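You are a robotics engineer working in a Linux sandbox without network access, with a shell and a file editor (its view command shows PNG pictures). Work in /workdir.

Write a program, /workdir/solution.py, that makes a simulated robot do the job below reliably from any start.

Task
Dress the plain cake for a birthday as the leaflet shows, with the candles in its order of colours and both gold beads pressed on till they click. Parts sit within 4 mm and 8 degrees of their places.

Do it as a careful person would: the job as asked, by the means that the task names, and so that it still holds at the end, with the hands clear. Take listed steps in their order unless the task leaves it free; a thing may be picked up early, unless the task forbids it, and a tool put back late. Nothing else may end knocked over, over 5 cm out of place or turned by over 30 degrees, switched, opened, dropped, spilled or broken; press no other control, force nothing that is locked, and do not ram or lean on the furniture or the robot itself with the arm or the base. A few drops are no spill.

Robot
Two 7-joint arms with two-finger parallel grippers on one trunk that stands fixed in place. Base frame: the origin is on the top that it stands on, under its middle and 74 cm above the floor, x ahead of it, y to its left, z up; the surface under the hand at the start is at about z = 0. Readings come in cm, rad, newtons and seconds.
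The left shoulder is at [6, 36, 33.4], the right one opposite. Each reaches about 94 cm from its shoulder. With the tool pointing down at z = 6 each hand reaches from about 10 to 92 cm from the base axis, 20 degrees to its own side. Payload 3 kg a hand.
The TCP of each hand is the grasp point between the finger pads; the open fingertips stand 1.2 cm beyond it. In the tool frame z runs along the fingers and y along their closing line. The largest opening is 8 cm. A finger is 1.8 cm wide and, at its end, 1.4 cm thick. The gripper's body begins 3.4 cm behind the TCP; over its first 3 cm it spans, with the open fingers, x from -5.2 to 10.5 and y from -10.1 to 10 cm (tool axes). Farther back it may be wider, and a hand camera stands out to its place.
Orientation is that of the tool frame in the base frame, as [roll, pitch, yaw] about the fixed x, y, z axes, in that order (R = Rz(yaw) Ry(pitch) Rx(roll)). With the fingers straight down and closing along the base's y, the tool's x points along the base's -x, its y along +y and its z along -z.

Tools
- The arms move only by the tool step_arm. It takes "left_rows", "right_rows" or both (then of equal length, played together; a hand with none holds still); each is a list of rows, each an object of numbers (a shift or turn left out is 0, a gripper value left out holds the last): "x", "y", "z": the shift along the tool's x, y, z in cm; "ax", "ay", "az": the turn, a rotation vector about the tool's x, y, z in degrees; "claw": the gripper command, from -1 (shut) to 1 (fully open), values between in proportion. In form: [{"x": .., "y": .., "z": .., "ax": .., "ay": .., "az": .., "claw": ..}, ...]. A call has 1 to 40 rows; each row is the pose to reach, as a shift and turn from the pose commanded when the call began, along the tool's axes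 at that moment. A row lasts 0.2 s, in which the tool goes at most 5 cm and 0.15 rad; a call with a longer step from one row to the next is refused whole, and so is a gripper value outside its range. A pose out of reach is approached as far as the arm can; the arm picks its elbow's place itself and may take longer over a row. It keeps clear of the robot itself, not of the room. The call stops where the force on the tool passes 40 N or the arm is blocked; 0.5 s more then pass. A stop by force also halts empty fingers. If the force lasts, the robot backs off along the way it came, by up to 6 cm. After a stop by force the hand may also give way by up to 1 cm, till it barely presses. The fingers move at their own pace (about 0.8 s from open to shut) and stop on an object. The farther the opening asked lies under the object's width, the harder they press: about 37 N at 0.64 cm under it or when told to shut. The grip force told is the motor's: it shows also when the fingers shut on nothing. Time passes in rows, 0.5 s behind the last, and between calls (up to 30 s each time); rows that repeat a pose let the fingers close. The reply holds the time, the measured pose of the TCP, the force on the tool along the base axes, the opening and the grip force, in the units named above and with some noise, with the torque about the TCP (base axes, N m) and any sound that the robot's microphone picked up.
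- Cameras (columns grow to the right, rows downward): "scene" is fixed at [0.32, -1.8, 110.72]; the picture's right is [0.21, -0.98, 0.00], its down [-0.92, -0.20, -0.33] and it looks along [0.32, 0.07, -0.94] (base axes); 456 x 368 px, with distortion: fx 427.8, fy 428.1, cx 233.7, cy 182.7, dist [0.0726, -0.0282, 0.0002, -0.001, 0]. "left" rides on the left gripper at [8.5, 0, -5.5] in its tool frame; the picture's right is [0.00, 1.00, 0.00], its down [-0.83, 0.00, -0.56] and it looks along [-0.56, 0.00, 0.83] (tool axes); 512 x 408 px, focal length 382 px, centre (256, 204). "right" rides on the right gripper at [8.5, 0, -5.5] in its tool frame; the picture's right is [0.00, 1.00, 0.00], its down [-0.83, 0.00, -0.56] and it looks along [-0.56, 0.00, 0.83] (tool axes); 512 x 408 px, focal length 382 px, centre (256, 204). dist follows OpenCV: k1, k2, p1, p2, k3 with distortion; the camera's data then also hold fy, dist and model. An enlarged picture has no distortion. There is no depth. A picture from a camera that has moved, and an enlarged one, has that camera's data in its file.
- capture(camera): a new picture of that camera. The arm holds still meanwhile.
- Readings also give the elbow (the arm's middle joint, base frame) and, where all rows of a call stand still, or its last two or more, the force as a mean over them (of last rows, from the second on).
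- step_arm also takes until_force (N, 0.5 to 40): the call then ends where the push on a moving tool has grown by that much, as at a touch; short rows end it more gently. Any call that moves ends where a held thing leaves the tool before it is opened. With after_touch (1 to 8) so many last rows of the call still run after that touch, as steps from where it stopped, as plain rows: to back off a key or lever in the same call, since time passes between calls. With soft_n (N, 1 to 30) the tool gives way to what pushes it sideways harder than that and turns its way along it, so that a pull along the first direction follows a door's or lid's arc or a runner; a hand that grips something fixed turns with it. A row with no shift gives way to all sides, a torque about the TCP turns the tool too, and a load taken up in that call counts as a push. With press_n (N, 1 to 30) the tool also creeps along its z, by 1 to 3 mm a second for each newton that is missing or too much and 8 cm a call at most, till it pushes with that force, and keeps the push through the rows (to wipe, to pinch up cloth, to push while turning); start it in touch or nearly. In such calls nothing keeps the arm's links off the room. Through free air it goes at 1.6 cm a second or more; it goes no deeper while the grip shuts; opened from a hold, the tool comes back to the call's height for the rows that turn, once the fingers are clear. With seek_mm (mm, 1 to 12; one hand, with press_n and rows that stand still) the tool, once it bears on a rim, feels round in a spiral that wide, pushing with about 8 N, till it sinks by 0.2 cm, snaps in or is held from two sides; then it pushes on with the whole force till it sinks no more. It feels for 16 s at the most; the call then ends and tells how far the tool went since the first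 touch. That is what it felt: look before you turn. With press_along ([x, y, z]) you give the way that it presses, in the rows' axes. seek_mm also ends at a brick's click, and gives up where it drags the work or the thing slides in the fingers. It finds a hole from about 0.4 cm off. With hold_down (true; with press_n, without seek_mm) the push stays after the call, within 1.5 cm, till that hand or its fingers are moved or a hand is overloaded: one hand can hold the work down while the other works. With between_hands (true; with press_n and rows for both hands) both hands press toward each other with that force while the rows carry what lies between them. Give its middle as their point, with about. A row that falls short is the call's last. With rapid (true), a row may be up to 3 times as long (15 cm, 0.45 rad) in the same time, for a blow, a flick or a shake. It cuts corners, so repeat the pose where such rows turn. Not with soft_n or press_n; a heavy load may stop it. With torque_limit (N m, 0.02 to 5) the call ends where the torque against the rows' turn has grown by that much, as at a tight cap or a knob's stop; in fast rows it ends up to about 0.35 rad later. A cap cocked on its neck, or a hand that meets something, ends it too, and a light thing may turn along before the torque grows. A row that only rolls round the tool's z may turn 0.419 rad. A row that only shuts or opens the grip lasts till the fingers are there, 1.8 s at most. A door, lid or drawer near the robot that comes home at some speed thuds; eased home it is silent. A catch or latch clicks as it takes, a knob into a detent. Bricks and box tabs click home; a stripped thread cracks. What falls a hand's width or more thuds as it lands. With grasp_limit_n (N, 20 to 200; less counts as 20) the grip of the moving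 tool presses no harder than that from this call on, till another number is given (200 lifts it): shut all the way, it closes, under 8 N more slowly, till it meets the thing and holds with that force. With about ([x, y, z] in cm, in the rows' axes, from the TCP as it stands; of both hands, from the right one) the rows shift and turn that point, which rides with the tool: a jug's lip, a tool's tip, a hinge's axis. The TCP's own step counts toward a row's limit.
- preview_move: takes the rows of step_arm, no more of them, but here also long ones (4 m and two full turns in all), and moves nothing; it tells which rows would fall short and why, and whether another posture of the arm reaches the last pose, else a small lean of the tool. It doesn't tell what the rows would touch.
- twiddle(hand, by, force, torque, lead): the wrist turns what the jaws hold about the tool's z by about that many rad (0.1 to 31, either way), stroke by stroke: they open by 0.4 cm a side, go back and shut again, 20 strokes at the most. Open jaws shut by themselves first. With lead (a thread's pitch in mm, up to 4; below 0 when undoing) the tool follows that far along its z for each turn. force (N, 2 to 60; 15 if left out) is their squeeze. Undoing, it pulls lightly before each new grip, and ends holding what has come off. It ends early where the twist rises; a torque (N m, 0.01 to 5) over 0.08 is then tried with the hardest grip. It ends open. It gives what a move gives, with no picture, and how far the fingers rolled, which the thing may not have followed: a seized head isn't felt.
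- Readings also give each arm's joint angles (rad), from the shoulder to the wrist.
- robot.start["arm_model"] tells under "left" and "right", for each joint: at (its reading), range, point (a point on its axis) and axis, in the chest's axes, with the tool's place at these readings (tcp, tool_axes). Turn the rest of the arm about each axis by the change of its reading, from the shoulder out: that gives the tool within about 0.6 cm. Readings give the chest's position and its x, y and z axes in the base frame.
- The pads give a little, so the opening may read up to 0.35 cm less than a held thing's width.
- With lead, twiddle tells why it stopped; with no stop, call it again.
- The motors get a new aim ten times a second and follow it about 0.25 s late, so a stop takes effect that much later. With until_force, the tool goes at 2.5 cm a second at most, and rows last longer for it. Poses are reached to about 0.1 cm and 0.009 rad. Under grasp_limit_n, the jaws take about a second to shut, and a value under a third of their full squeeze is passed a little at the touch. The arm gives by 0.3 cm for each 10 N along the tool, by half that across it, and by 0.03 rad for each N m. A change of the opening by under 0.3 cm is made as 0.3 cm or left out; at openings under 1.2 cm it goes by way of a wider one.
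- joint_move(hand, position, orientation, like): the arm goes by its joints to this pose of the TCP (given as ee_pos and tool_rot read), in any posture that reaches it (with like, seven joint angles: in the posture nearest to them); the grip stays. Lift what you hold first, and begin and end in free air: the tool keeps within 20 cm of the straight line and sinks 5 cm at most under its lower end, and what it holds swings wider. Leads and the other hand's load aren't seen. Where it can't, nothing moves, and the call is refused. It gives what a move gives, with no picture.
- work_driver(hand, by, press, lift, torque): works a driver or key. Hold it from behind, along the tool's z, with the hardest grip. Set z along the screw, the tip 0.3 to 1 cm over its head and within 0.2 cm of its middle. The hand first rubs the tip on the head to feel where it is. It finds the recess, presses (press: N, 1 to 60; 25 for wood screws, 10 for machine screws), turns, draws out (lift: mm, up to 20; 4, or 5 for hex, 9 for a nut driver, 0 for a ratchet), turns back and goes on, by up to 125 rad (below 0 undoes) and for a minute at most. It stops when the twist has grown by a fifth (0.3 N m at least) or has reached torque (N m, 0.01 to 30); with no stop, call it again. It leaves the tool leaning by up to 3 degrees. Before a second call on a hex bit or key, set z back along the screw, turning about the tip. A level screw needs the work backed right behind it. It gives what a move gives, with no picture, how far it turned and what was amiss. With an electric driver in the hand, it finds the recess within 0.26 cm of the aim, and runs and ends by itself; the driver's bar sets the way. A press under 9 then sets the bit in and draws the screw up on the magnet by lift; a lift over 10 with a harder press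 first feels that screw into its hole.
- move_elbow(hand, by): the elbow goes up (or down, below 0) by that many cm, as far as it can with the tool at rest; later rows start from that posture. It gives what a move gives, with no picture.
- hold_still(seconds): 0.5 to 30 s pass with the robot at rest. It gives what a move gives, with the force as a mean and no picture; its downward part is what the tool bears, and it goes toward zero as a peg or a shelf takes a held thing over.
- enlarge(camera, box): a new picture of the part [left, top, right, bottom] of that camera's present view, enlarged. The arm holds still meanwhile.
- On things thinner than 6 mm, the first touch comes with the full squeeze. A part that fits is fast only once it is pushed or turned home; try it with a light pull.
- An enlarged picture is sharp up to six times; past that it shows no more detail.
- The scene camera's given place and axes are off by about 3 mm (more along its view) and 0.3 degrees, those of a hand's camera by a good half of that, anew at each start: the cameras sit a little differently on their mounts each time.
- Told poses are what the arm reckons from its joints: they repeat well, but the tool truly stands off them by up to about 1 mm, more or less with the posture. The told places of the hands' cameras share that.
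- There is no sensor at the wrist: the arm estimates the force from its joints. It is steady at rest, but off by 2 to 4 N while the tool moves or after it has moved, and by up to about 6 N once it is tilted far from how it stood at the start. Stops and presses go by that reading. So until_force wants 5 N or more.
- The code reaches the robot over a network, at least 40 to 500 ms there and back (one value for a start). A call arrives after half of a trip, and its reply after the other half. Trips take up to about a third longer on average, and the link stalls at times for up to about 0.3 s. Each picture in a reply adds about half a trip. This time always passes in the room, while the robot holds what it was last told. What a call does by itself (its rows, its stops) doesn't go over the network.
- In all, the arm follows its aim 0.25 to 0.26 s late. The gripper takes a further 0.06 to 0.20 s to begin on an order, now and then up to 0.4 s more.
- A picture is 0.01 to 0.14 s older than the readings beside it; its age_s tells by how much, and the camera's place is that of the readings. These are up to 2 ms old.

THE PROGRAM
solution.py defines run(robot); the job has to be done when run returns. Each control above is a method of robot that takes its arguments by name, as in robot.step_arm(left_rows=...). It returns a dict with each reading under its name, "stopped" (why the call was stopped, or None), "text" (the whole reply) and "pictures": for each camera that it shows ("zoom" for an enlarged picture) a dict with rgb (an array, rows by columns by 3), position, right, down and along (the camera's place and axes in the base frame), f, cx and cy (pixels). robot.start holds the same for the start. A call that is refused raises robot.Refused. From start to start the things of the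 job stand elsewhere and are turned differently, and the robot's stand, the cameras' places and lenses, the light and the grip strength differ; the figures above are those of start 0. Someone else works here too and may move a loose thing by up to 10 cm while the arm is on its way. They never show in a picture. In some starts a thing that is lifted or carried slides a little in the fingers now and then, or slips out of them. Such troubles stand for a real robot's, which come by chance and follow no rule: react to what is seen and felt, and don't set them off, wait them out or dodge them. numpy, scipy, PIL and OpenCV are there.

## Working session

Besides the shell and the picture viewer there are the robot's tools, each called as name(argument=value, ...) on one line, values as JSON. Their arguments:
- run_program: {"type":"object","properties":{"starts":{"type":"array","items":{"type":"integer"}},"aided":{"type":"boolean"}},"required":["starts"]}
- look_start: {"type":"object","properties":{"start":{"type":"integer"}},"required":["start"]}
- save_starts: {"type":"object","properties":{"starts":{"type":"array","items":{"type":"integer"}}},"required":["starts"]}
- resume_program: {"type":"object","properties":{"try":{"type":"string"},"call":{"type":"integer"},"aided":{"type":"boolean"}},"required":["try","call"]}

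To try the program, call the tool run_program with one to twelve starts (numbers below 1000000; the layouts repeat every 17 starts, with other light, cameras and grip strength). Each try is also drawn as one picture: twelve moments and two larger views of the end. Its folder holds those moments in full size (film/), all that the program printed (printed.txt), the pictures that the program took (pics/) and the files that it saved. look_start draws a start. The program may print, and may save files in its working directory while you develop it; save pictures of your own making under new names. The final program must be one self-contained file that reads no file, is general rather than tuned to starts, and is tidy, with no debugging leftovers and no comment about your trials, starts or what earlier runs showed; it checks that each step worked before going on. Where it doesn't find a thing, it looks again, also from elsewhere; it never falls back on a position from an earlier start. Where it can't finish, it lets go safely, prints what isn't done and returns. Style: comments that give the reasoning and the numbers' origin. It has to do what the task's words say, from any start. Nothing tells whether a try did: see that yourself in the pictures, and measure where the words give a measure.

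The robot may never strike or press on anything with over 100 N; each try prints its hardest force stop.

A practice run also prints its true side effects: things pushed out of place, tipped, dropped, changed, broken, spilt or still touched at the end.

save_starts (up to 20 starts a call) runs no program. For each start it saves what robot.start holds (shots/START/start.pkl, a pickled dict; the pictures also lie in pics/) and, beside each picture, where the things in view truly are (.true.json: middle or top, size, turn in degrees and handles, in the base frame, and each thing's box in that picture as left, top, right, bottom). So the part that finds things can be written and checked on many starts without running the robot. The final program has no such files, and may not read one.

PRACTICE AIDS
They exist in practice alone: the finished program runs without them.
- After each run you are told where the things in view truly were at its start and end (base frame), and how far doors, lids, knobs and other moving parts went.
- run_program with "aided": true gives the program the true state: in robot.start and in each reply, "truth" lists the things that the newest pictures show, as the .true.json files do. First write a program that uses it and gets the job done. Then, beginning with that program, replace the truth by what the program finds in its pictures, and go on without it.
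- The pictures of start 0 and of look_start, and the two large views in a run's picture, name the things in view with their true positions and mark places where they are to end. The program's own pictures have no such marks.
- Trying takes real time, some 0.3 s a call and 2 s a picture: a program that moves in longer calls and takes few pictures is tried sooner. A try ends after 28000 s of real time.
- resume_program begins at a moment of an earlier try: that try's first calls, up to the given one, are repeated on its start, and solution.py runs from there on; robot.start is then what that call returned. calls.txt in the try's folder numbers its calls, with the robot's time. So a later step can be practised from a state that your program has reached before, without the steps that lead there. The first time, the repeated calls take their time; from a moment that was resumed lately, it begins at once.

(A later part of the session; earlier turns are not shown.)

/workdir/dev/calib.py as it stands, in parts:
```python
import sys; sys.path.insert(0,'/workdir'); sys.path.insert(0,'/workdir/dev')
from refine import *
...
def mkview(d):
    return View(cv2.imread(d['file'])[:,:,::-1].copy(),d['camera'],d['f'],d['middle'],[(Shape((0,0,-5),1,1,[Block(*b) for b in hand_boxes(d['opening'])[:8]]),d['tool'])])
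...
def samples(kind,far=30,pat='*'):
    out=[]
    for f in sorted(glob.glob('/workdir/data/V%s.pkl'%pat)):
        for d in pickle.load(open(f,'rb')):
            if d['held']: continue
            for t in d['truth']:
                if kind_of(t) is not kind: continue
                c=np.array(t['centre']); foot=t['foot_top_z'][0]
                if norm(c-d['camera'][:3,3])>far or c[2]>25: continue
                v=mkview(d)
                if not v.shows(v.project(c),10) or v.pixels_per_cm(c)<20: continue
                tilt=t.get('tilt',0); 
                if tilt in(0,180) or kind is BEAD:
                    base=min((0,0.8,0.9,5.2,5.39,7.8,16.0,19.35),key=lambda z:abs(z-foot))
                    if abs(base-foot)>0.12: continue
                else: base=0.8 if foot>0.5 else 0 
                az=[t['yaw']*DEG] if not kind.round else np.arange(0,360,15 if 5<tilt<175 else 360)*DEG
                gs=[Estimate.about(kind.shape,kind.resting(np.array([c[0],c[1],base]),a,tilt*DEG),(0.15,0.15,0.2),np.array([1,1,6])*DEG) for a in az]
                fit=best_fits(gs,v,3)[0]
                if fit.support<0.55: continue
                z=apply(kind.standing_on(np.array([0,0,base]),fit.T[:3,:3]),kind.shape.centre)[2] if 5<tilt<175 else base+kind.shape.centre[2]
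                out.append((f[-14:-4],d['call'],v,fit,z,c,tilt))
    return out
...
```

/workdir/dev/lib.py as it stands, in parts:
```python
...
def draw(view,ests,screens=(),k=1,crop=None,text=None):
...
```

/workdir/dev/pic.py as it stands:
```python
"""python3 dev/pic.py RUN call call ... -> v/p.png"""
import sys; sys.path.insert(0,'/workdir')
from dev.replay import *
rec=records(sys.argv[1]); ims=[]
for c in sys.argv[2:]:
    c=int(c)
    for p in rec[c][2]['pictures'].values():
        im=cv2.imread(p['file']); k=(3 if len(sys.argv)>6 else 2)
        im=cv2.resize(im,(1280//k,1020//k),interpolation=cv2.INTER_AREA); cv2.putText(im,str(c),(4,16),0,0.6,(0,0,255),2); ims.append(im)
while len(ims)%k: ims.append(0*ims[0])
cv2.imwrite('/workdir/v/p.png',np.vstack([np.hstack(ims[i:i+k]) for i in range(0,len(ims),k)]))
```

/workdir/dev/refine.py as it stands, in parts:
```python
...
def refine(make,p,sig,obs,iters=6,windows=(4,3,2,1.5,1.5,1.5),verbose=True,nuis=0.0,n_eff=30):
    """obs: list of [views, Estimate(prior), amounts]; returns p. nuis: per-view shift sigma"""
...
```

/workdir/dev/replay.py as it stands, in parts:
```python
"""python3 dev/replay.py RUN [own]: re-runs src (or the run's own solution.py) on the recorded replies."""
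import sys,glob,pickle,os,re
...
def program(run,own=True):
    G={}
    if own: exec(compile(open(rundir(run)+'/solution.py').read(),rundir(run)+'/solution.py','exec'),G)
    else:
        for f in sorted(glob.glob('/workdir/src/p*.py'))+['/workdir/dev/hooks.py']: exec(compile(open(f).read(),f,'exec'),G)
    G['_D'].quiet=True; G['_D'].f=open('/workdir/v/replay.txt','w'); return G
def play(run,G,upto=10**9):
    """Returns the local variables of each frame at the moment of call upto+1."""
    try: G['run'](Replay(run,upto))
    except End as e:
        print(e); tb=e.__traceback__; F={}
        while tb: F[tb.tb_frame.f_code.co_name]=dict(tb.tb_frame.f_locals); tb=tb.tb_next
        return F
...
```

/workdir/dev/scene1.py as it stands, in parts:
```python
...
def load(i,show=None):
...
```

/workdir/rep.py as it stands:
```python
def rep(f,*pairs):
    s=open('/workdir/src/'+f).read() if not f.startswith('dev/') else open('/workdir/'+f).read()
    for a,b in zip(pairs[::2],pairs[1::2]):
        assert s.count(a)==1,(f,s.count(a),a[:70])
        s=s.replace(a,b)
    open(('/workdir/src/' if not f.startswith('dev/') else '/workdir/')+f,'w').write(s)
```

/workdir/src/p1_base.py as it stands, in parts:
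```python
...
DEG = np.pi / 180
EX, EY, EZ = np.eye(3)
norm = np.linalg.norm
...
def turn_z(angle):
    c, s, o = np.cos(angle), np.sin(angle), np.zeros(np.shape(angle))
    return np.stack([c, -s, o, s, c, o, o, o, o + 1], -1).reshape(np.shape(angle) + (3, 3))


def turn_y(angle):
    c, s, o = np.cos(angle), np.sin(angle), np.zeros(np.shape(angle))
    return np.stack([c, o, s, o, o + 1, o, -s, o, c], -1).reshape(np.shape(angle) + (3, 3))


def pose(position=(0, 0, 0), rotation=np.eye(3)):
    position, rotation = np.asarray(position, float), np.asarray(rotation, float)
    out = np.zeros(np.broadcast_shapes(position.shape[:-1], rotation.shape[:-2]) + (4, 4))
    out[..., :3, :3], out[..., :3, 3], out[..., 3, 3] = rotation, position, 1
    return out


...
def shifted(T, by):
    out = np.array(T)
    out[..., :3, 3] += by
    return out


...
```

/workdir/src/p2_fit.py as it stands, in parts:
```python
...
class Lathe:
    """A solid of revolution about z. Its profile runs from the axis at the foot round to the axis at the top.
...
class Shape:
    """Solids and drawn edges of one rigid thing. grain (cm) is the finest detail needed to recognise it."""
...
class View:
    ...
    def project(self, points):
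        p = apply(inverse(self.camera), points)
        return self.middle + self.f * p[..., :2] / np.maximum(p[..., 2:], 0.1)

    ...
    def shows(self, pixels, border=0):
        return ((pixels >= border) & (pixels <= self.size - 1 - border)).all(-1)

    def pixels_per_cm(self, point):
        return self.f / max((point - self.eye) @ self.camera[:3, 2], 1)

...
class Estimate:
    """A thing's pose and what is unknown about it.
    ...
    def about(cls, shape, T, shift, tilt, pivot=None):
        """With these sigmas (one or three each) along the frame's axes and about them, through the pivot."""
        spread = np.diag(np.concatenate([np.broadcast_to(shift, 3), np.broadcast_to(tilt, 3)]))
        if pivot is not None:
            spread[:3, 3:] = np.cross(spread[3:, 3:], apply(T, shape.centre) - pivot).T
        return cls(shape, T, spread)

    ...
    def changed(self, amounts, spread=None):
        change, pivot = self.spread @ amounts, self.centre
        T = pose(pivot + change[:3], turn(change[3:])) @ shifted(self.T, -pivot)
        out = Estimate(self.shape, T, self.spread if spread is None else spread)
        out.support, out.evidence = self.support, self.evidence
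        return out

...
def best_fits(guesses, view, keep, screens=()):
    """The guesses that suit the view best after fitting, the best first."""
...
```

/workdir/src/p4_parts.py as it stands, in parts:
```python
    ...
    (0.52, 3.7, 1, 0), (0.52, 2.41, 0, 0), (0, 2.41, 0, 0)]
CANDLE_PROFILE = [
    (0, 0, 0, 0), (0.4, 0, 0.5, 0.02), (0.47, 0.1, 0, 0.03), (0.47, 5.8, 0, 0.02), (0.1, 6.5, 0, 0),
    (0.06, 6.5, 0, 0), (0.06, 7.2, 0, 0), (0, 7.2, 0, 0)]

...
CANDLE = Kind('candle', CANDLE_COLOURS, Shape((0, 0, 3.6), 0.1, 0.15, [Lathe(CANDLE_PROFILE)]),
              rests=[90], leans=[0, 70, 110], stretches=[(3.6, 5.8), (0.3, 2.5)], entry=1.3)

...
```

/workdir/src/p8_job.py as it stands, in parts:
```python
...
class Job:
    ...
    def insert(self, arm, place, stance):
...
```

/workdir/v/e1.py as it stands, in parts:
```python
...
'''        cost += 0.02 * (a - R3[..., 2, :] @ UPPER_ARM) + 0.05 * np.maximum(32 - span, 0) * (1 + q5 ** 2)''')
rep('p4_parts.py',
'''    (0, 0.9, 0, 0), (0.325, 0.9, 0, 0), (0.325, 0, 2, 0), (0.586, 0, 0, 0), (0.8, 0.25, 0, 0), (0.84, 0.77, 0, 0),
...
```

View /workdir/v/p.png

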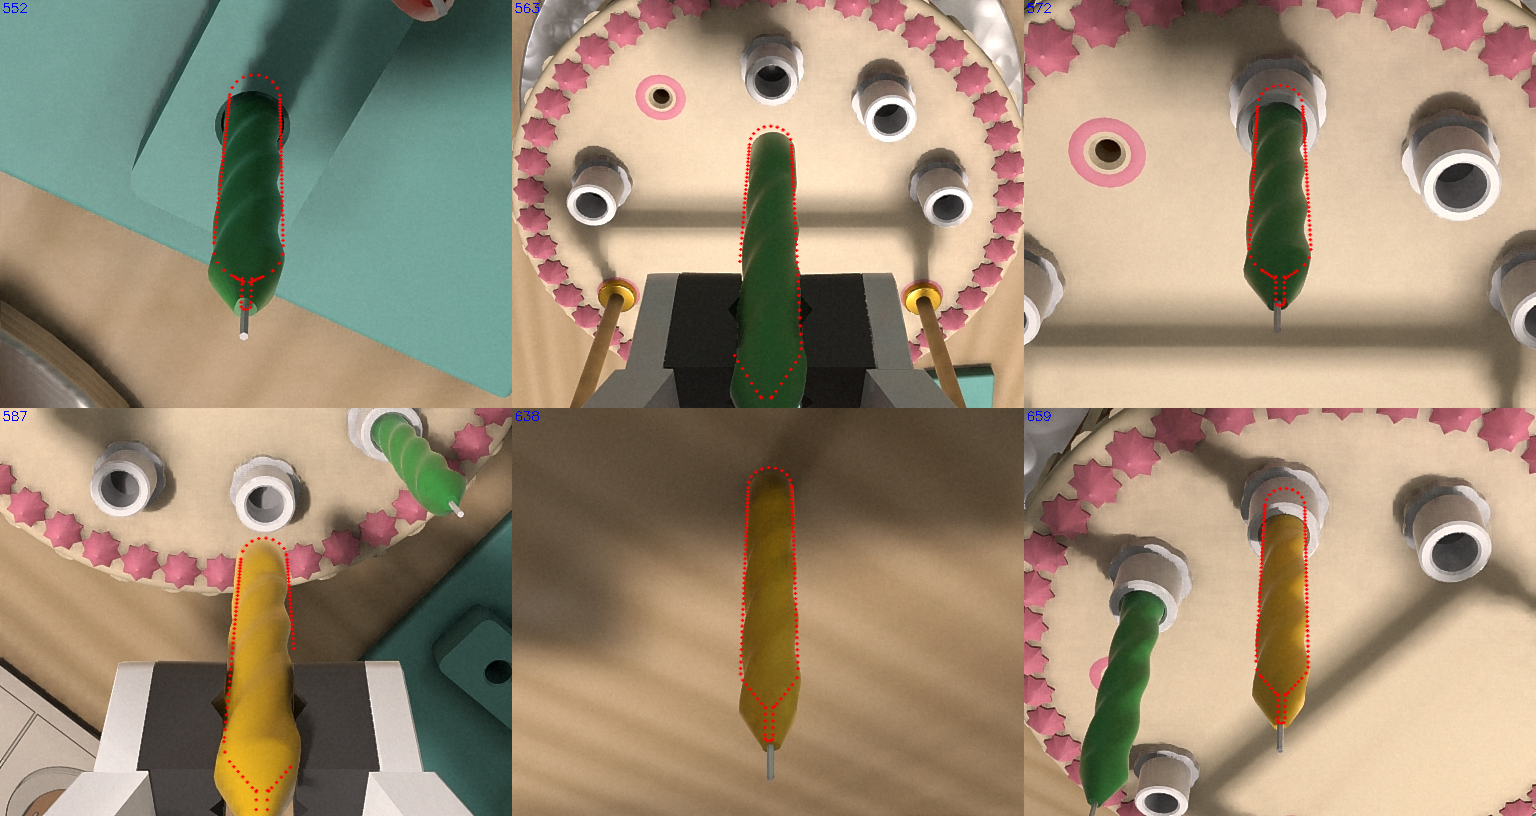

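```bash
cd /workdir; cat > dev/candle.py <<'EOF'
import sys; sys.path.insert(0,'/workdir'); sys.path.insert(0,'/workdir/dev')
from calib import *
V=pickle.load(open('/workdir/data/V028_start0.pkl','rb'))
def make(p):
    r0,z1,r1,z2,r2,r3,z3,rw,zw=p
    return Shape((0,0,3.6),0.1,0.15,[Lathe([(0,0,0,0),(r0,0,.5,0),(r1,z1,0,.03),(r2,z2,0,.02),(r3,z3,0.3,0),(rw,z3,0,0),(rw,zw,0.5,0),(0,zw,0,0)])])
p=[.4,.6,.46,6.3,.47,.14,7.2,.055,7.85]
obs=[];tag=[]
for d in V:
    for t in d['truth']:
        if not t['name'].endswith('candle'): continue
        c=np.array(t['centre']); foot=t['foot_top_z'][0]
        if norm(c-d['camera'][:3,3])>32: continue
        if not (t['tilt']==0 and foot in (0,7.8) or t['tilt']==90): continue
        v=mkview(d)
        if not v.shows(v.project(c),40) or v.pixels_per_cm(c)<25 or d['held']: continue
        if t['tilt']==0: e=Estimate.about(make(p),pose(c-EZ*3.6),0.06,np.array([.7,.7,0.01])*DEG)
        else:
            gs=[Estimate.about(make(p),pose(c,turn_z(a)@turn_y(np.pi/2))@pose(-EZ*3.6),0.06,np.array([1,1,4])*DEG) for a in np.arange(0,360,6)*DEG]
            e=Estimate.about(make(p),best_fits(gs,v,4)[0].T,0.06,np.array([1,1,2])*DEG); e.T=shifted(e.T,c-e.centre)
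        if sum(x[1]==t['tilt'] and x[2]==foot for x in tag)>11: continue
        obs.append([[v],e,np.zeros(6)]); tag.append((d['call'],t['tilt'],foot))
print(tag)
p,s=refine(make,p,[.1,.2,.05,.3,.05,.05,.2,.02,.2],obs,iters=8,windows=(4,3,3,2,2,1.5,1.5,1.5),verbose=False); print(p,s)
ims=[draw(o[0][0],o[1].changed(o[2]),text=str(g)) for o,g in zip(obs,tag)]
for o,g in list(zip(obs,tag))[::3]: print(g,(o[1].changed(o[2]).centre-o[1].centre).round(2))
k=np.linspace(0,len(ims)-1,6).astype(int); ims=[ims[i] for i in k]
cv2.imwrite('/workdir/v/p.png',np.vstack([np.hstack(ims[:3]),np.hstack(ims[3:])]))
EOF
python3 dev/candle.py
```

```text
[(572, 0, 7.8), (627, 0, 0.0), (634, 0, 0.0), (638, 0, 0.0), (640, 0, 0.0), (659, 0, 7.8), (659, 0, 7.8), (662, 0, 7.8), (662, 0, 7.8), (665, 0, 7.8), (665, 0, 7.8), (669, 0, 7.8), (671, 0, 7.8), (738, 90, -0.2), (747, 90, -0.2), (772, 0, 7.8), (820, 0, 7.8), (824, 0, 7.8), (954, 90, -0.2), (960, 90, -0.2), (967, 90, -0.2), (976, 90, -0.2), (983, 90, -0.2), (990, 90, -0.2), (998, 90, -0.2), (1007, 90, -0.2), (1018, 90, -0.2), (1025, 90, -0.2), (1516, 0, 0.0), (1523, 0, 0.0), (1527, 0, 0.0), (1529, 0, 0.0)]
[0.393 0.171 0.483 6.514 0.458 0.117 7.256 0.051 7.844] [0.013 0.031 0.003 0.017 0.003 0.007 0.016 0.002 0.015]
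(572, 0, 7.8) [-0.05 -0.02 -0.  ]
(638, 0, 0.0) [-0.04 -0.04  0.06]
(659, 0, 7.8) [-0.01 -0.06  0.03]
(665, 0, 7.8) [-0.05  0.03  0.01]
(671, 0, 7.8) [-0.   -0.03  0.03]
(772, 0, 7.8) [-0.02  0.05  0.03]
(954, 90, -0.2) [-0.   -0.11  0.  ]
(976, 90, -0.2) [ 0.08 -0.01 -0.03]
(998, 90, -0.2) [-0.   -0.09 -0.01]
(1025, 90, -0.2) [ 0.08 -0.01 -0.02]
(1527, 0, 0.0) [-0.02 -0.02  0.02]
```

View /workdir/v/p.png

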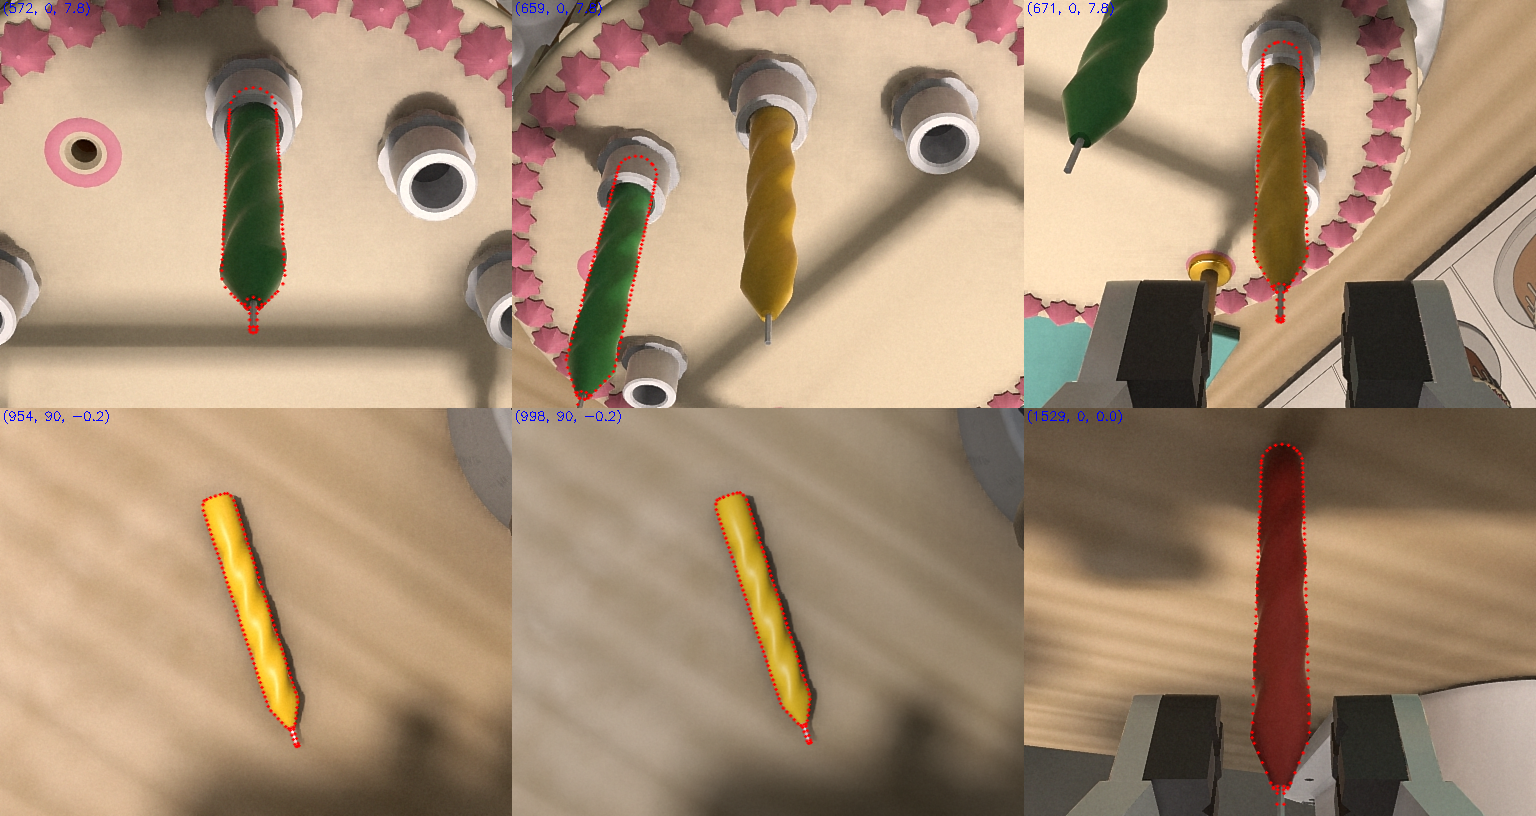

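```bash
cd /workdir; R=runs/028_start0; sed -n '357,491p' $R/log.txt | grep -v go_look | cut -c1-150 | sed 's/  */ /g' | grep -v -e "see_load" | head -90;  sed -n '748,800p' $R/log.txt | grep -v go_look | cut -c1-150 | sed 's/  */ /g' | head -20
```

```text
 747 1179 79 fill ===== red candle
 747 1179 79 pick candle
 747 1179 80 picking -> left [39. 26.7 6.2] p31 y-56 held [-2.35 0. 4.77] a30 rise [0. 0. 2.5]
 752 1192 81 follow candle True d [-0.18 -0.15 0.08] [38.62 26.84 4.59] t1 s0.73 e1.7 err [ 0.12 -0.26 0.19] t0
 754 1194 81 follow candle True d [0.03 0.03 0.06] [38.65 26.87 4.65] t1 s0.74 e2.1 err [ 0.15 -0.23 0.25] t0
 756 1198 81 shut_on -> 0.88 of 0.94
 759 1203 81 insert left [40.2 6.1 13. ] p30 y31
 763 1208 81 follow holder True d [0.1 0.1 0.01] [40.02 6.05 7.15] t0 s0.67 e4.8 err [ 0.12 0.05 -0.15] t0
 768 1220 81 STOPPED step_arm stopped in row 4 (left hand): the force on the tool changed by as much as was asked; the commanded pose now lies on
 768 1220 81 push_home -> (np.True_, array([ 0.05, -0.01, 0.32]), array([-2.4, -0.5, 4.4]))
 772 1225 81 follow candle True d [0.06 0.17 0.38] [40.08 6.22 11.68] t0 s0.75 e2.6 err [0.08 0.22 0.28] t0
 772 1225 81 sits -> ('red candle', np.True_, '[40.08 6.22 11.68] t0 s0.75 e2.6', array([0.06, 0.17, 0.38]), 'err [0.08 0.22 0.28] t0')
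 772 1225 81 fill ===== purple candle
 772 1225 81 pick candle
 772 1225 82 picking -> left [39. 36.1 6.3] p22 y-154 held [1.61 0. 5.12] a20 rise [0. 0. 2.5]
 776 1234 82 follow candle True d [-0.39 -0.09 0.02] [38.4 35.88 4.53] t1 s0.60 e1.6 err [-0.1 -0.02 0.13] t0
 778 1237 82 follow candle True d [-0.01 -0. -0. ] [38.39 35.87 4.53] t1 s0.56 e2.0 err [-0.11 -0.03 0.13] t0
 780 1241 82 shut_on -> 0.99 of 0.94
 783 1245 83 insert left [28. 6. 13.2] p20 y-99
 788 1252 83 follow holder True d [-0.07 -0.05 0.02] [27.93 5.72 7.33] t0 s0.75 e6.2 err [-0.07 -0.08 0.03] t0
 792 1260 83 STOPPED step_arm stopped in row 11 (left hand): the force on the tool changed by as much as was asked; the commanded pose now lies o
 792 1260 83 push_home -> (np.False_, array([0.04, 0.07, 1.12]), array([-2.3, -1.3, 1.3]))
 794 1263 83 TROUBLE in insert it did not go in
 795 1264 83 insert left [27.8 5.9 13.2] p18 y-59
 798 1267 83 follow holder True d [-0.02 -0.02 0. ] [27.98 5.75 7.31] t0 s0.75 e6.3 err [-0.02 -0.15 0.01] t0
 805 1279 83 STOPPED step_arm stopped in row 9 (left hand): the force on the tool changed by as much as was asked; the commanded pose now lies on
 805 1279 83 push_home -> (np.False_, array([ 0.08, -0. , 1.27]), array([ 0.1, -2. , 6.1]))
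 807 1282 83 TROUBLE in insert it did not go in
 808 1284 83 insert left [28.1 6.1 12.9] p25 y-109
 811 1287 83 follow holder True d [-0.13 -0.02 0.02] [27.87 5.75 7.33] t0 s0.80 e6.8 err [-0.03 -0.05 0.03] t0
 816 1297 84 STOPPED step_arm stopped in row 4 (left hand): the force on the tool changed by as much as was asked; the commanded pose now lies on
 816 1297 84 push_home -> (np.True_, array([-0.01, 0.04, 0.23]), array([-1.6, -0.8, 2. ]))
 820 1301 84 follow candle True d [-0.05 -0.2 0.7 ] [27.81 5.55 12.17] t1 s0.74 e4.1 err [-0.09 -0.35 0.77] t0
 820 1301 84 sits -> ('purple candle', np.False_, '[27.81 5.55 12.17] t1 s0.74 e4.1', array([-0.05, -0.2 , 0.7 ]), 'err [-0.09 -0.35 0.77] t0'
 820 1301 84 TROUBLE in insert it is not seen to sit right
 820 1301 84 pick candle
 820 1301 84 study candle [27.81 5.55 12.17] t1 s0.74 e4.1
 827 1314 84 study -> [27.78 5.78 12.3 ] t2 s0.75 e4.7 err [-0.12 -0.12 0.9 ] t0
 827 1314 86 picking -> right [27.7 5.9 14.4] p20 y138 held [-1.81 0. 5.42] a20 rise [0. 0. 7.5]
 834 1326 86 follow candle True d [ 0.2 -0.03 -0.03] [27.98 5.75 12.26] t0 s0.71 e2.0 err [ 0.08 -0.15 0.86] t0
 836 1330 86 follow candle True d [ 0.01 0. -0.02] [27.99 5.76 12.25] t0 s0.69 e2.9 err [ 0.09 -0.14 0.85] t0
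 838 1334 86 shut_on -> 0.92 of 0.94
 841 1339 86 insert right [27.7 5.8 13.6] p20 y141
 844 1341 86 follow holder True d [-0.03 -0.02 -0. ] [27.96 5.75 7.31] t0 s0.84 e6.4 err [ 0.06 -0.15 0.01] t0
 848 1348 86 STOPPED step_arm stopped in row 3 (right hand): the force on the tool changed by as much as was asked; the commanded pose now lies o
 848 1348 86 push_home -> (np.False_, array([-0.05, 0.09, 1.89]), array([-0.3, -0.7, 7.2]))
 850 1351 86 TROUBLE in insert it did not go in
 851 1353 87 insert right [27.9 5.8 13.6] p17 y141
 854 1355 87 follow holder True d [-0.01 0.01 -0. ] [27.99 5.78 7.31] t0 s0.85 e6.5 err [-0.01 -0.12 0.01] t0
 861 1365 87 STOPPED step_arm stopped in row 2 (right hand): the force on the tool changed by as much as was asked; the commanded pose now lies o
 861 1365 87 push_home -> (np.False_, array([-0.03, 0.05, 1.75]), array([0.9, 1.4, 2.7]))
 863 1369 87 TROUBLE in insert it did not go in
 864 1370 87 insert right [28. 5.8 13.7] p20 y141
 867 1372 87 follow holder True d [ 0.05 0.02 -0. ] [28.04 5.79 7.31] t0 s0.84 e6.4 err [ 0.04 -0.11 0.01] t0
 874 1384 87 STOPPED step_arm stopped in row 3 (right hand): the force on the tool changed by as much as was asked; the commanded pose now lies o
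 874 1384 87 push_home -> (np.True_, array([0.01, 0.05, 0.63]), array([-0.3, 0.3, 0.5]))
 878 1389 87 follow candle True d [-0.12 0.1 0.3 ] [27.93 5.89 11.76] t0 s0.72 e2.4 err [-0.07 -0.01 0.36] t0
 878 1389 87 sits -> ('purple candle', np.True_, '[27.93 5.89 11.76] t0 s0.72 e2.4', array([-0.12, 0.1 , 0.3 ]), 'err [-0.07 -0.01 0.36] t0')
 878 1389 87 inspect 
 883 1399 88 follow pole True d [ 0.22 -0.01 0.3 ] [40.25 0.64 12.94] t2 s0.70 e3.1 err [ 0.25 -0.06 0.24] t0
 883 1399 88 sits -> ('left pole', np.True_, '[40.25 0.64 12.94] t2 s0.70 e3.1', array([ 0.22, -0.01, 0.3 ]), 'err [ 0.25 -0.06 0.24] t0')
 883 1399 88 follow pole True d [0.11 0.05 0.14] [28.15 0.51 12.95] t1 s0.75 e6.1 err [ 0.15 -0.09 0.25] t0
 883 1399 88 sits -> ('right pole', np.True_, '[28.15 0.51 12.95] t1 s0.75 e6.1', array([0.11, 0.05, 0.14]), 'err [ 0.15 -0.09 0.25] t0')
 883 1399 88 follow banner True d [-0.04 -0.02 -0.11] [34.33 0.57 17.63] t0 s0.80 e11.2 err [ 0.33 -0.03 0.13] t0
 883 1399 88 sits -> ('banner', np.True_, '[34.33 0.57 17.63] t0 s0.80 e11.2', array([-0.04, -0.02, -0.11]), 'err [ 0.33 -0.03 0.13] t0')
 883 1399 88 follow bead True d [-0.02 0.01 -0.13] [40.48 0.67 20.31] t0 s0.89 e1.1 err [ 0.48 -0.03 0.11] t0
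 883 1399 88 sits -> ('bead on the left pole', True, '[40.48 0.67 20.31] t0 s0.89 e1.1', array([-0.02, 0.01, -0.13]), 'err [ 0.48 -0.03 0.11] t
 883 1399 88 follow bead True d [-0.02 0.01 -0.14] [28.21 0.54 20.3 ] t0 s0.68 e2.1 err [ 0.21 -0.06 0.1 ] t0
 883 1399 88 sits -> ('bead on the right pole', True, '[28.21 0.54 20.3 ] t0 s0.68 e2.1', array([-0.02, 0.01, -0.14]), 'err [ 0.21 -0.06 0.1 ] 
 883 1399 88 follow holder True d [ 0.1 -0. 0.29] [33.98 10.35 7.48] t0 s0.46 e1.1 err [ 0.08 -0.15 0.18] t0
 883 1399 88 sits -> ('holder 3', np.True_, '[33.98 10.35 7.48] t0 s0.46 e1.1', array([ 0.1 , -0. , 0.29]), 'err [ 0.08 -0.15 0.18] t0')
 883 1399 88 follow holder True d [ 0.11 -0.04 0.31] [37.74 9.12 7.46] t0 s0.59 e3.2 err [ 0.14 -0.08 0.16] t0
 883 1399 88 sits -> ('holder 2', np.True_, '[37.74 9.12 7.46] t0 s0.59 e3.2', array([ 0.11, -0.04, 0.31]), 'err [ 0.14 -0.08 0.16] t0')
 883 1399 88 follow holder True d [ 0.1 -0.02 0.37] [40.02 5.93 7.51] t0 s0.46 e1.0 err [ 0.12 -0.07 0.21] t0
 883 1399 88 sits -> ('holder 1', np.True_, '[40.02 5.93 7.51] t0 s0.46 e1.0', array([ 0.1 , -0.02, 0.37]), 'err [ 0.12 -0.07 0.21] t0')
 883 1399 88 follow holder True d [0.06 0.03 0.16] [28.06 5.8 7.47] t0 s0.60 e3.0 err [ 0.06 -0.1 0.17] t0
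 883 1399 88 sits -> ('holder 5', np.True_, '[28.06 5.8 7.47] t0 s0.60 e3.0', array([0.06, 0.03, 0.16]), 'err [ 0.06 -0.1 0.17] t0')
 883 1399 88 follow candle True d [0.41 0.28 0.35] [34.4 10.63 11.98] t1 s0.78 e3.7 err [0.5 0.13 0.58] t0
 883 1399 88 sits -> ('green candle', np.False_, '[34.4 10.63 11.98] t1 s0.78 e3.7', array([0.41, 0.28, 0.35]), 'err [0.5 0.13 0.58] t0')
 883 1399 88 follow candle True d [0.12 0.04 0.56] [40.14 5.97 12.22] t0 s0.74 e3.9 err [ 0.24 -0.13 0.82] t0
 883 1399 88 sits -> ('red candle', np.True_, '[40.14 5.97 12.22] t0 s0.74 e3.9', array([0.12, 0.04, 0.56]), 'err [ 0.24 -0.13 0.82] t0')
 883 1399 88 follow candle True d [0.46 0.23 0.27] [28.52 6.03 11.89] t1 s0.85 e4.1 err [0.52 0.13 0.49] t0
 883 1399 88 sits -> ('purple candle', np.True_, '[28.52 6.03 11.89] t1 s0.85 e4.1', array([0.46, 0.23, 0.27]), 'err [0.52 0.13 0.49] t0')
 889 1412 88 follow candle True d [0.1 0.02 0.26] [34.08 10.36 11.89] t0 s0.61 e2.4 err [ 0.18 -0.14 0.49] t0
 889 1412 88 sits -> ('green candle', np.True_, '[34.08 10.36 11.89] t0 s0.61 e2.4', array([0.1 , 0.02, 0.26]), 'err [ 0.18 -0.14 0.49] t0')
 889 1412 88 fill ===== holder 4
 889 1412 88 pick holder
 889 1412 88 study holder [29.33 48.93 1.87] t180 s0.71 e4.1
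 900 1429 89 study -> [28.92 48.87 1.89] t179 s0.65 e2.5 err [-0.28 -0.03 -0.01] t180
 900 1429 91 picking -> left [29. 48. 3.6] p20 y96 held [-0.85 0. 0.15] a160 rise [0. 0. 5.5]
1447 2507 187 fill ===== red candle
1447 2507 187 pick candle
1447 2507 187 study candle [40.52 6.09 12. ] t1 s0.78 e4.0
1455 2525 189 study -> [40.03 6.1 12.31] t2 s0.74 e5.5 err [ 0.13 -0. 0.91] t0
1455 2525 191 picking -> left [39.9 6. 14.4] p28 y46 held [-2.95 0. 4.87] a30 rise [0. 0. 7.5]
1459 2532 191 follow candle True d [-0.05 -0.01 0.04] [39.98 6.09 12.35] t2 s0.68 e2.1 err [ 0.08 -0.01 0.95] t0
1461 2536 191 follow candle True d [-0.01 0.01 -0.02] [39.97 6.1 12.33] t2 s0.65 e2.5 err [0.07 0. 0.93] t0
1463 2540 191 shut_on -> 0.88 of 0.94
1466 2544 191 insert left [39.8 5.9 13.5] p30 y41
1469 2547 191 see_load -> True s0.75 d[-0.01 -0. 0.1 ] a5.7 err [0.1 0.06 0.83] t2
1469 2547 191 follow holder True d [0.1 0.18 0.02] [40. 6.08 7.25] t0 s0.65 e4.4 err [ 0.1 0.08 -0.05] t0
1472 2553 192 see_load -> True s0.74 d[-0.01 0. 0.1 ] a5.2 err [-0.01 -0.09 0.79] t4
1474 2554 192 see_load -> True s0.71 d[-0.02 0. 0.11] a5.2 err [-0.02 -0.02 0.77] t5
1476 2557 192 STOPPED step_arm stopped in row 1 (left hand): the force on the tool changed by as much as was asked; the commanded pose now lies on
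1476 2557 192 push_home -> (np.False_, array([0.06, 0.07, 1.85]), array([-1.1, -0.1, 5.6]))
1478 2560 192 TROUBLE in insert it did not go in
1479 2561 192 insert left [39.8 5.9 13.6] p25 y41
1482 2563 192 see_load -> True s0.75 d[-0.11 0.02 0.07] a1.6 err [ 0.05 -0.06 0.79] t6
1482 2563 192 follow holder True d [0.08 0.07 0. ] [39.99 5.96 7.24] t0 s0.64 e4.3 err [ 0.09 0.06 -0.06] t0
1485 2569 192 see_load -> True s0.76 d[-0.09 0.01 0.05] a1.3 err [ 0.05 -0.02 0.75] t3
```

```bash
cd /workdir; R=runs/028_start0; cat > v/e4.py <<'EOF'
import sys; sys.path.insert(0,'/workdir')
from rep import rep
rep('p4_parts.py',
'''CANDLE_PROFILE = [
    (0, 0, 0, 0), (0.4, 0, 0.5, 0.02), (0.47, 0.1, 0, 0.03), (0.47, 5.8, 0, 0.02), (0.1, 6.5, 0, 0),
    (0.06, 6.5, 0, 0), (0.06, 7.2, 0, 0), (0, 7.2, 0, 0)]''',
'''CANDLE_PROFILE = [
    (0, 0, 0, 0), (0.4, 0, 0.5, 0), (0.48, 0.16, 0, 0.03), (0.465, 6.5, 0, 0.02), (0.12, 7.23, 0.3, 0),
    (0.05, 7.23, 0, 0), (0.05, 7.83, 0.5, 0), (0, 7.83, 0, 0)]''',
'''stretches=[(3.6, 5.8), (0.3, 2.5)]''','''stretches=[(4, 6.4), (0.3, 2.7)]''')
EOF
python3 v/e4.py; sed -n '330,356p' $R/log.txt | grep -v -e see_load | cut -c1-150 | sed 's/  */ /g'; echo; sed -n '463,500p' $R/log.txt | grep -v -e go_look -e see_load | cut -c1-150 | sed 's/  */ /g' | head -24; echo; sed -n '790,863p' $R/log.txt | cut -c1-150 | sed 's/  */ /g' | grep -v -e see_load -e sits | head -36
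```

```text
 689 1091 75 insert left [37.7 9.1 13.9] p2 y-59
 692 1094 75 follow holder True d [ 0.1 -0.24 0. ] [37.74 8.92 7.15] t0 s0.69 e4.7 err [ 0.04 -0.18 -0.15] t0
 694 1098 75 STOPPED step_arm stopped in row 3 (left hand): the force on the tool changed by as much as was asked; the commanded pose now lies on
 696 1101 75 TROUBLE in insert the left hand fell short
 697 1102 75 insert left [38. 9.1 13.9] p10 y-139
 700 1106 75 follow holder True d [-0.14 -0.11 0.04] [37.5 9.05 7.19] t0 s0.68 e4.7 err [-0.2 -0.15 -0.11] t0
 702 1110 75 STOPPED step_arm stopped in row 3 (left hand): the force on the tool changed by as much as was asked; the commanded pose now lies on
 704 1113 75 TROUBLE in insert the left hand fell short
 705 1114 75 lay_down left [ 19.3 -17.6 6.4] p9 y-119
 711 1128 76 STOPPED step_arm stopped in row 7 (left hand): the force on the tool changed by as much as was asked; the commanded pose now lies on
 714 1131 76 pick candle
 714 1131 76 study candle [ 19. -18.05 4.47] t1 s0.79 e4.5
 719 1142 76 go_look -> right [ 22.4 -16.1 20.6] p34 y30
 720 1142 76 TROUBLE in study the candle is no longer where it was
 724 1149 76 go_look -> left [38.3 32.5 40.5] p34 y15
 728 1153 77 go_look -> left [32.7 29.9 34.1] p14 y15
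 733 1160 77 go_look -> right [ 22.9 -18.1 32.6] p34 y-0
 735 1160 77 examine -> yellow [11.16 -6.46 0. ] ['[11. -6.19 0.43] t90 s0.75 e5.8']
 735 1160 77 pick candle
 735 1160 77 study candle [11. -6.19 0.43] t90 s0.75 e5.8
 737 1164 77 go_look -> right [14.8 -5.2 16.6] p34 y15
 746 1179 78 go_look -> left [ 11. -13.5 15.3] p6 y90
 747 1179 78 study -> [11.11 -5.99 0.57] t89 s0.71 e9.2 err [0.11 0.11 0.07] t90
 747 1179 78 picking -> None
 747 1179 79 TROUBLE in pick there is no way to take the candle

 889 1412 88 fill ===== holder 4
 889 1412 88 pick holder
 889 1412 88 study holder [29.33 48.93 1.87] t180 s0.71 e4.1
 900 1429 89 study -> [28.92 48.87 1.89] t179 s0.65 e2.5 err [-0.28 -0.03 -0.01] t180
 900 1429 91 picking -> left [29. 48. 3.6] p20 y96 held [-0.85 0. 0.15] a160 rise [0. 0. 5.5]
 903 1437 91 follow holder True d [0.41 0.18 0.02] [29.33 49.05 1.91] t180 s0.76 e4.7 err [0.13 0.15 0.01] t180
 905 1440 91 follow holder True d [-0.02 -0.05 0.11] [29.31 49. 2.03] t179 s0.75 e5.1 err [0.11 0.1 0.13] t180
 907 1444 91 shut_on -> 0.37 of 0.48
 910 1448 91 hand_over left
 911 1448 91 REFUSED joint_move it found no way there; nothing moved
 912 1448 91 REFUSED joint_move it found no way there; nothing moved
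 922 1464 91 follow holder True d [0.09 0.06 0.08] [43.95 -1.85 50.28] t60 s0.85 e7.7 err [-0.05 0.05 -0.02] t60
 924 1467 91 follow holder True d [-0.02 -0.03 0.03] [43.93 -1.89 50.31] t60 s0.82 e7.5 err [-0.07 0.01 0.01] t60
 926 1471 91 shut_on -> 1.56 of 1.64
 931 1480 91 insert right [29.8 9.5 9.5] p30 y131
 935 1488 91 follow cake True d [-0.01 -0.03 0.03] [33.97 4.13 7.53] t0 s0.59 e3.7 
 938 1493 92 follow cake True d [-0.02 -0.02 0.02] [33.95 4.1 7.55] t0 s0.52 e1.7 
 940 1495 92 follow cake True d [ 0.01 0.02 -0. ] [33.97 4.12 7.55] t1 s0.60 e2.2 
 943 1502 92 push_home -> (np.True_, array([-0.03, 0.02, 0.05]), array([2.5, 0.7, 1.6]))
 947 1506 92 follow holder True d [-0.02 -0.03 -0.02] [30.16 9.01 7.29] t0 s0.73 e5.1 err [-0.04 -0.09 -0.01] t0
 947 1506 92 sits -> ('holder 4', np.True_, '[30.16 9.01 7.29] t0 s0.73 e5.1', array([-0.02, -0.03, -0.02]), 'err [-0.04 -0.09 -0.01] t0')
 947 1506 92 fill ===== yellow candle
 947 1506 92 pick candle
 947 1506 92 study candle [11.11 -5.99 0.57] t89 s0.71 e9.2

1538 2652 196 follow holder True d [-0.17 0.09 0.05] [39.74 5.99 7.29] t0 s0.68 e4.9 err [-0.16 0.09 -0.01] t0
1542 2661 196 STOPPED step_arm stopped in row 7 (left hand): the force on the tool changed by as much as was asked; the commanded pose now lies on
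1542 2661 196 push_home -> (np.False_, array([0.13, 0.02, 1.37]), array([-0.6, -2. , 1.8]))
1544 2665 196 TROUBLE in insert it did not go in
1545 2666 196 insert left [39.7 6.2 13.2] p23 y-79
1549 2671 197 follow holder True d [-0.05 -0.1 0.04] [39.86 5.79 7.27] t0 s0.67 e4.7 err [-0.04 -0.11 -0.03] t0
1556 2681 197 push_home -> (np.True_, array([-0.02, 0.06, 0.12]), array([-1.1, -1.7, 2.7]))
1560 2686 197 follow candle True d [ 0.04 -0.16 0.73] [39.89 5.63 12.15] t1 s0.77 e4.3 err [-0.01 -0.37 0.75] t0
1560 2686 197 TROUBLE in insert it is not seen to sit right
1560 2686 197 pick candle
1560 2686 197 study candle [39.89 5.63 12.15] t1 s0.77 e4.3
1563 2691 197 go_look -> left [40.9 1.9 28.3] p34 y-75
1566 2695 198 go_look -> left [38.1 13. 27.2] p6 y-75
1567 2695 198 study -> [39.85 5.8 12.25] t0 s0.77 e5.7 err [-0.05 -0.2 0.85] t0
1567 2695 200 picking -> left [40.3 6.1 13.8] p40 y-152 held [2.92 0. 4.3 ] a40 rise [0. 0. 8.5]
1571 2703 200 follow candle True d [-0.03 0.2 0.03] [39.81 6. 12.27] t0 s0.71 e2.2 err [-0.09 0. 0.87] t0
1573 2708 200 follow candle True d [ 0.04 -0.02 0.07] [39.86 5.98 12.34] t0 s0.72 e4.9 err [-0.04 -0.02 0.94] t0
1575 2711 200 shut_on -> 0.92 of 0.94
1578 2716 200 insert left [40.4 6. 13. ] p40 y-159
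1581 2718 200 follow holder False d [0. 0. 0.] [39.91 5.9 7.23] t0 s0.00 e0.0 err [ 0.01 -0.1 -0.07] t0
1582 2719 200 TROUBLE in insert its place is not where it was
1587 2730 200 go_look -> right [37.4 2.2 48.2] p34 y-30
1589 2730 201 TROUBLE in go_look no place to look from
1590 2733 201 insert left [40.3 6.3 13.5] p44 y-129
1595 2742 201 follow holder False d [0. 0. 0.] [39.91 5.9 7.23] t0 s0.00 e0.0 err [ 0.01 -0.1 -0.07] t0
1596 2743 201 TROUBLE in insert its place is not where it was
1601 2753 201 go_look -> right [37.4 2.2 48.2] p34 y-30
1603 2753 202 TROUBLE in go_look no place to look from
1604 2756 202 insert left [40.2 6.3 13.5] p44 y-129
1609 2765 202 follow holder False d [0. 0. 0.] [39.91 5.9 7.23] t0 s0.00 e0.0 err [ 0.01 -0.1 -0.07] t0
1610 2766 202 TROUBLE in insert its place is not where it was
1610 2766 202 lay_down left [ 19.5 -17.9 5.9] p43 y-169
1616 2778 203 STOPPED step_arm stopped in row 9 (left hand): the force on the tool changed by as much as was asked; the commanded pose now lies on
1619 2782 203 inspect 
1625 2798 203 go_look -> right [19.3 4.1 32.7] p11 y0
1626 2798 203 follow pole True d [ 0.03 -0.01 0.06] [40.03 0.58 12.77] t0 s0.57 e3.4 err [ 0.03 -0.12 0.07] t0
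```

```bash
cd /workdir; cat > v/t1.py <<'EOF'
import sys; sys.path.insert(0,'/workdir'); sys.path.insert(0,'/workdir/dev')
from dev.replay import *
import time
G=program('028_start0',True); F=play('028_start0',G,747); job=F['dress_cake']['self']; sc=job.scene
out=dict(cake=sc.cake.estimate.T,leaflet=sc.leaflet.T,tray=sc.tray,boards=[sc.boards[b] for b in G['BOARDS']],
  parts=[(p.kind.name,p.colour,p.estimate.T,p.racked,p.place.name if p.place else None) for p in sc.parts])
pickle.dump(out,open('/workdir/data/state028.pkl','wb')); print([(p[0],p[1],p[4]) for p in out['parts']])
EOF
python3 v/t1.py; python3 dev/pic.py 028_start0 1588 1589 1581 747
```

```text
holder 4: there is no way on with this grip
holder 4: there is no way on with this grip
holder 4: there is no way on with this grip
holder 4: there is no way on with this grip
holder 4: there is no way on with this grip
holder 4: there is no way on with this grip
holder 4: there is no way on with this grip
holder 4: there is no way on with this grip
holder 4: there is no way on with this grip
holder 4: there is no way on with this grip
holder 4: there is no way on with this grip
holder 4: there is no way on with this grip
holder 4: there is no way on with this grip
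holder 1: the holder is no longer where it was
yellow candle: the left hand fell short
yellow candle: the left hand fell short
yellow candle: it did not go in
yellow candle: it is not seen to sit right
yellow candle: it did not go in
yellow candle: the left hand fell short
yellow candle: the left hand fell short
yellow candle: the candle is no longer where it was
yellow candle: there is no way to take the candle
endTraceback (most recent call last):
  File "/workdir/v/t1.py", line 4, in <module>
    G=program('028_start0',True); F=play('028_start0',G,747); job=F['dress_cake']['self']; sc=job.scene
                                                                  ~^^^^^^^^^^^^^^
KeyError: 'dress_cake'
```

```bash
cd /workdir; python3 - <<'EOF'
import sys; sys.path.insert(0,'/workdir')
from rep import rep
rep('dev/replay.py','''        print(e); tb=e.__traceback__; F={}''','''        while isinstance(e.__context__,End): e=e.__context__
        print(e); tb=e.__traceback__; F={}''',
'''G['_D'].quiet=True;''','''G['_D'].quiet=True; G['print']=lambda *a,**k: print(*a,**k) if 'file' in k else None;''')
EOF
sed -i "s/F\['dress_cake'\]/F['fill']/" v/t1.py; python3 v/t1.py; python3 dev/pic.py 028_start0 1588 1589 1581 747
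```

```text
end
[('holder', 'white', None), ('pole', 'gold', 'left pole'), ('pole', 'gold', 'right pole'), ('banner', 'pink', 'banner'), ('bead', 'gold', 'bead on the left pole'), ('bead', 'gold', 'bead on the right pole'), ('holder', 'white', 'holder 3'), ('holder', 'white', 'holder 2'), ('holder', 'white', 'holder 1'), ('holder', 'white', 'holder 5'), ('candle', 'green', 'green candle'), ('candle', 'purple', None), ('candle', 'blue', None), ('candle', 'red', None), ('candle', 'yellow', None)]
```

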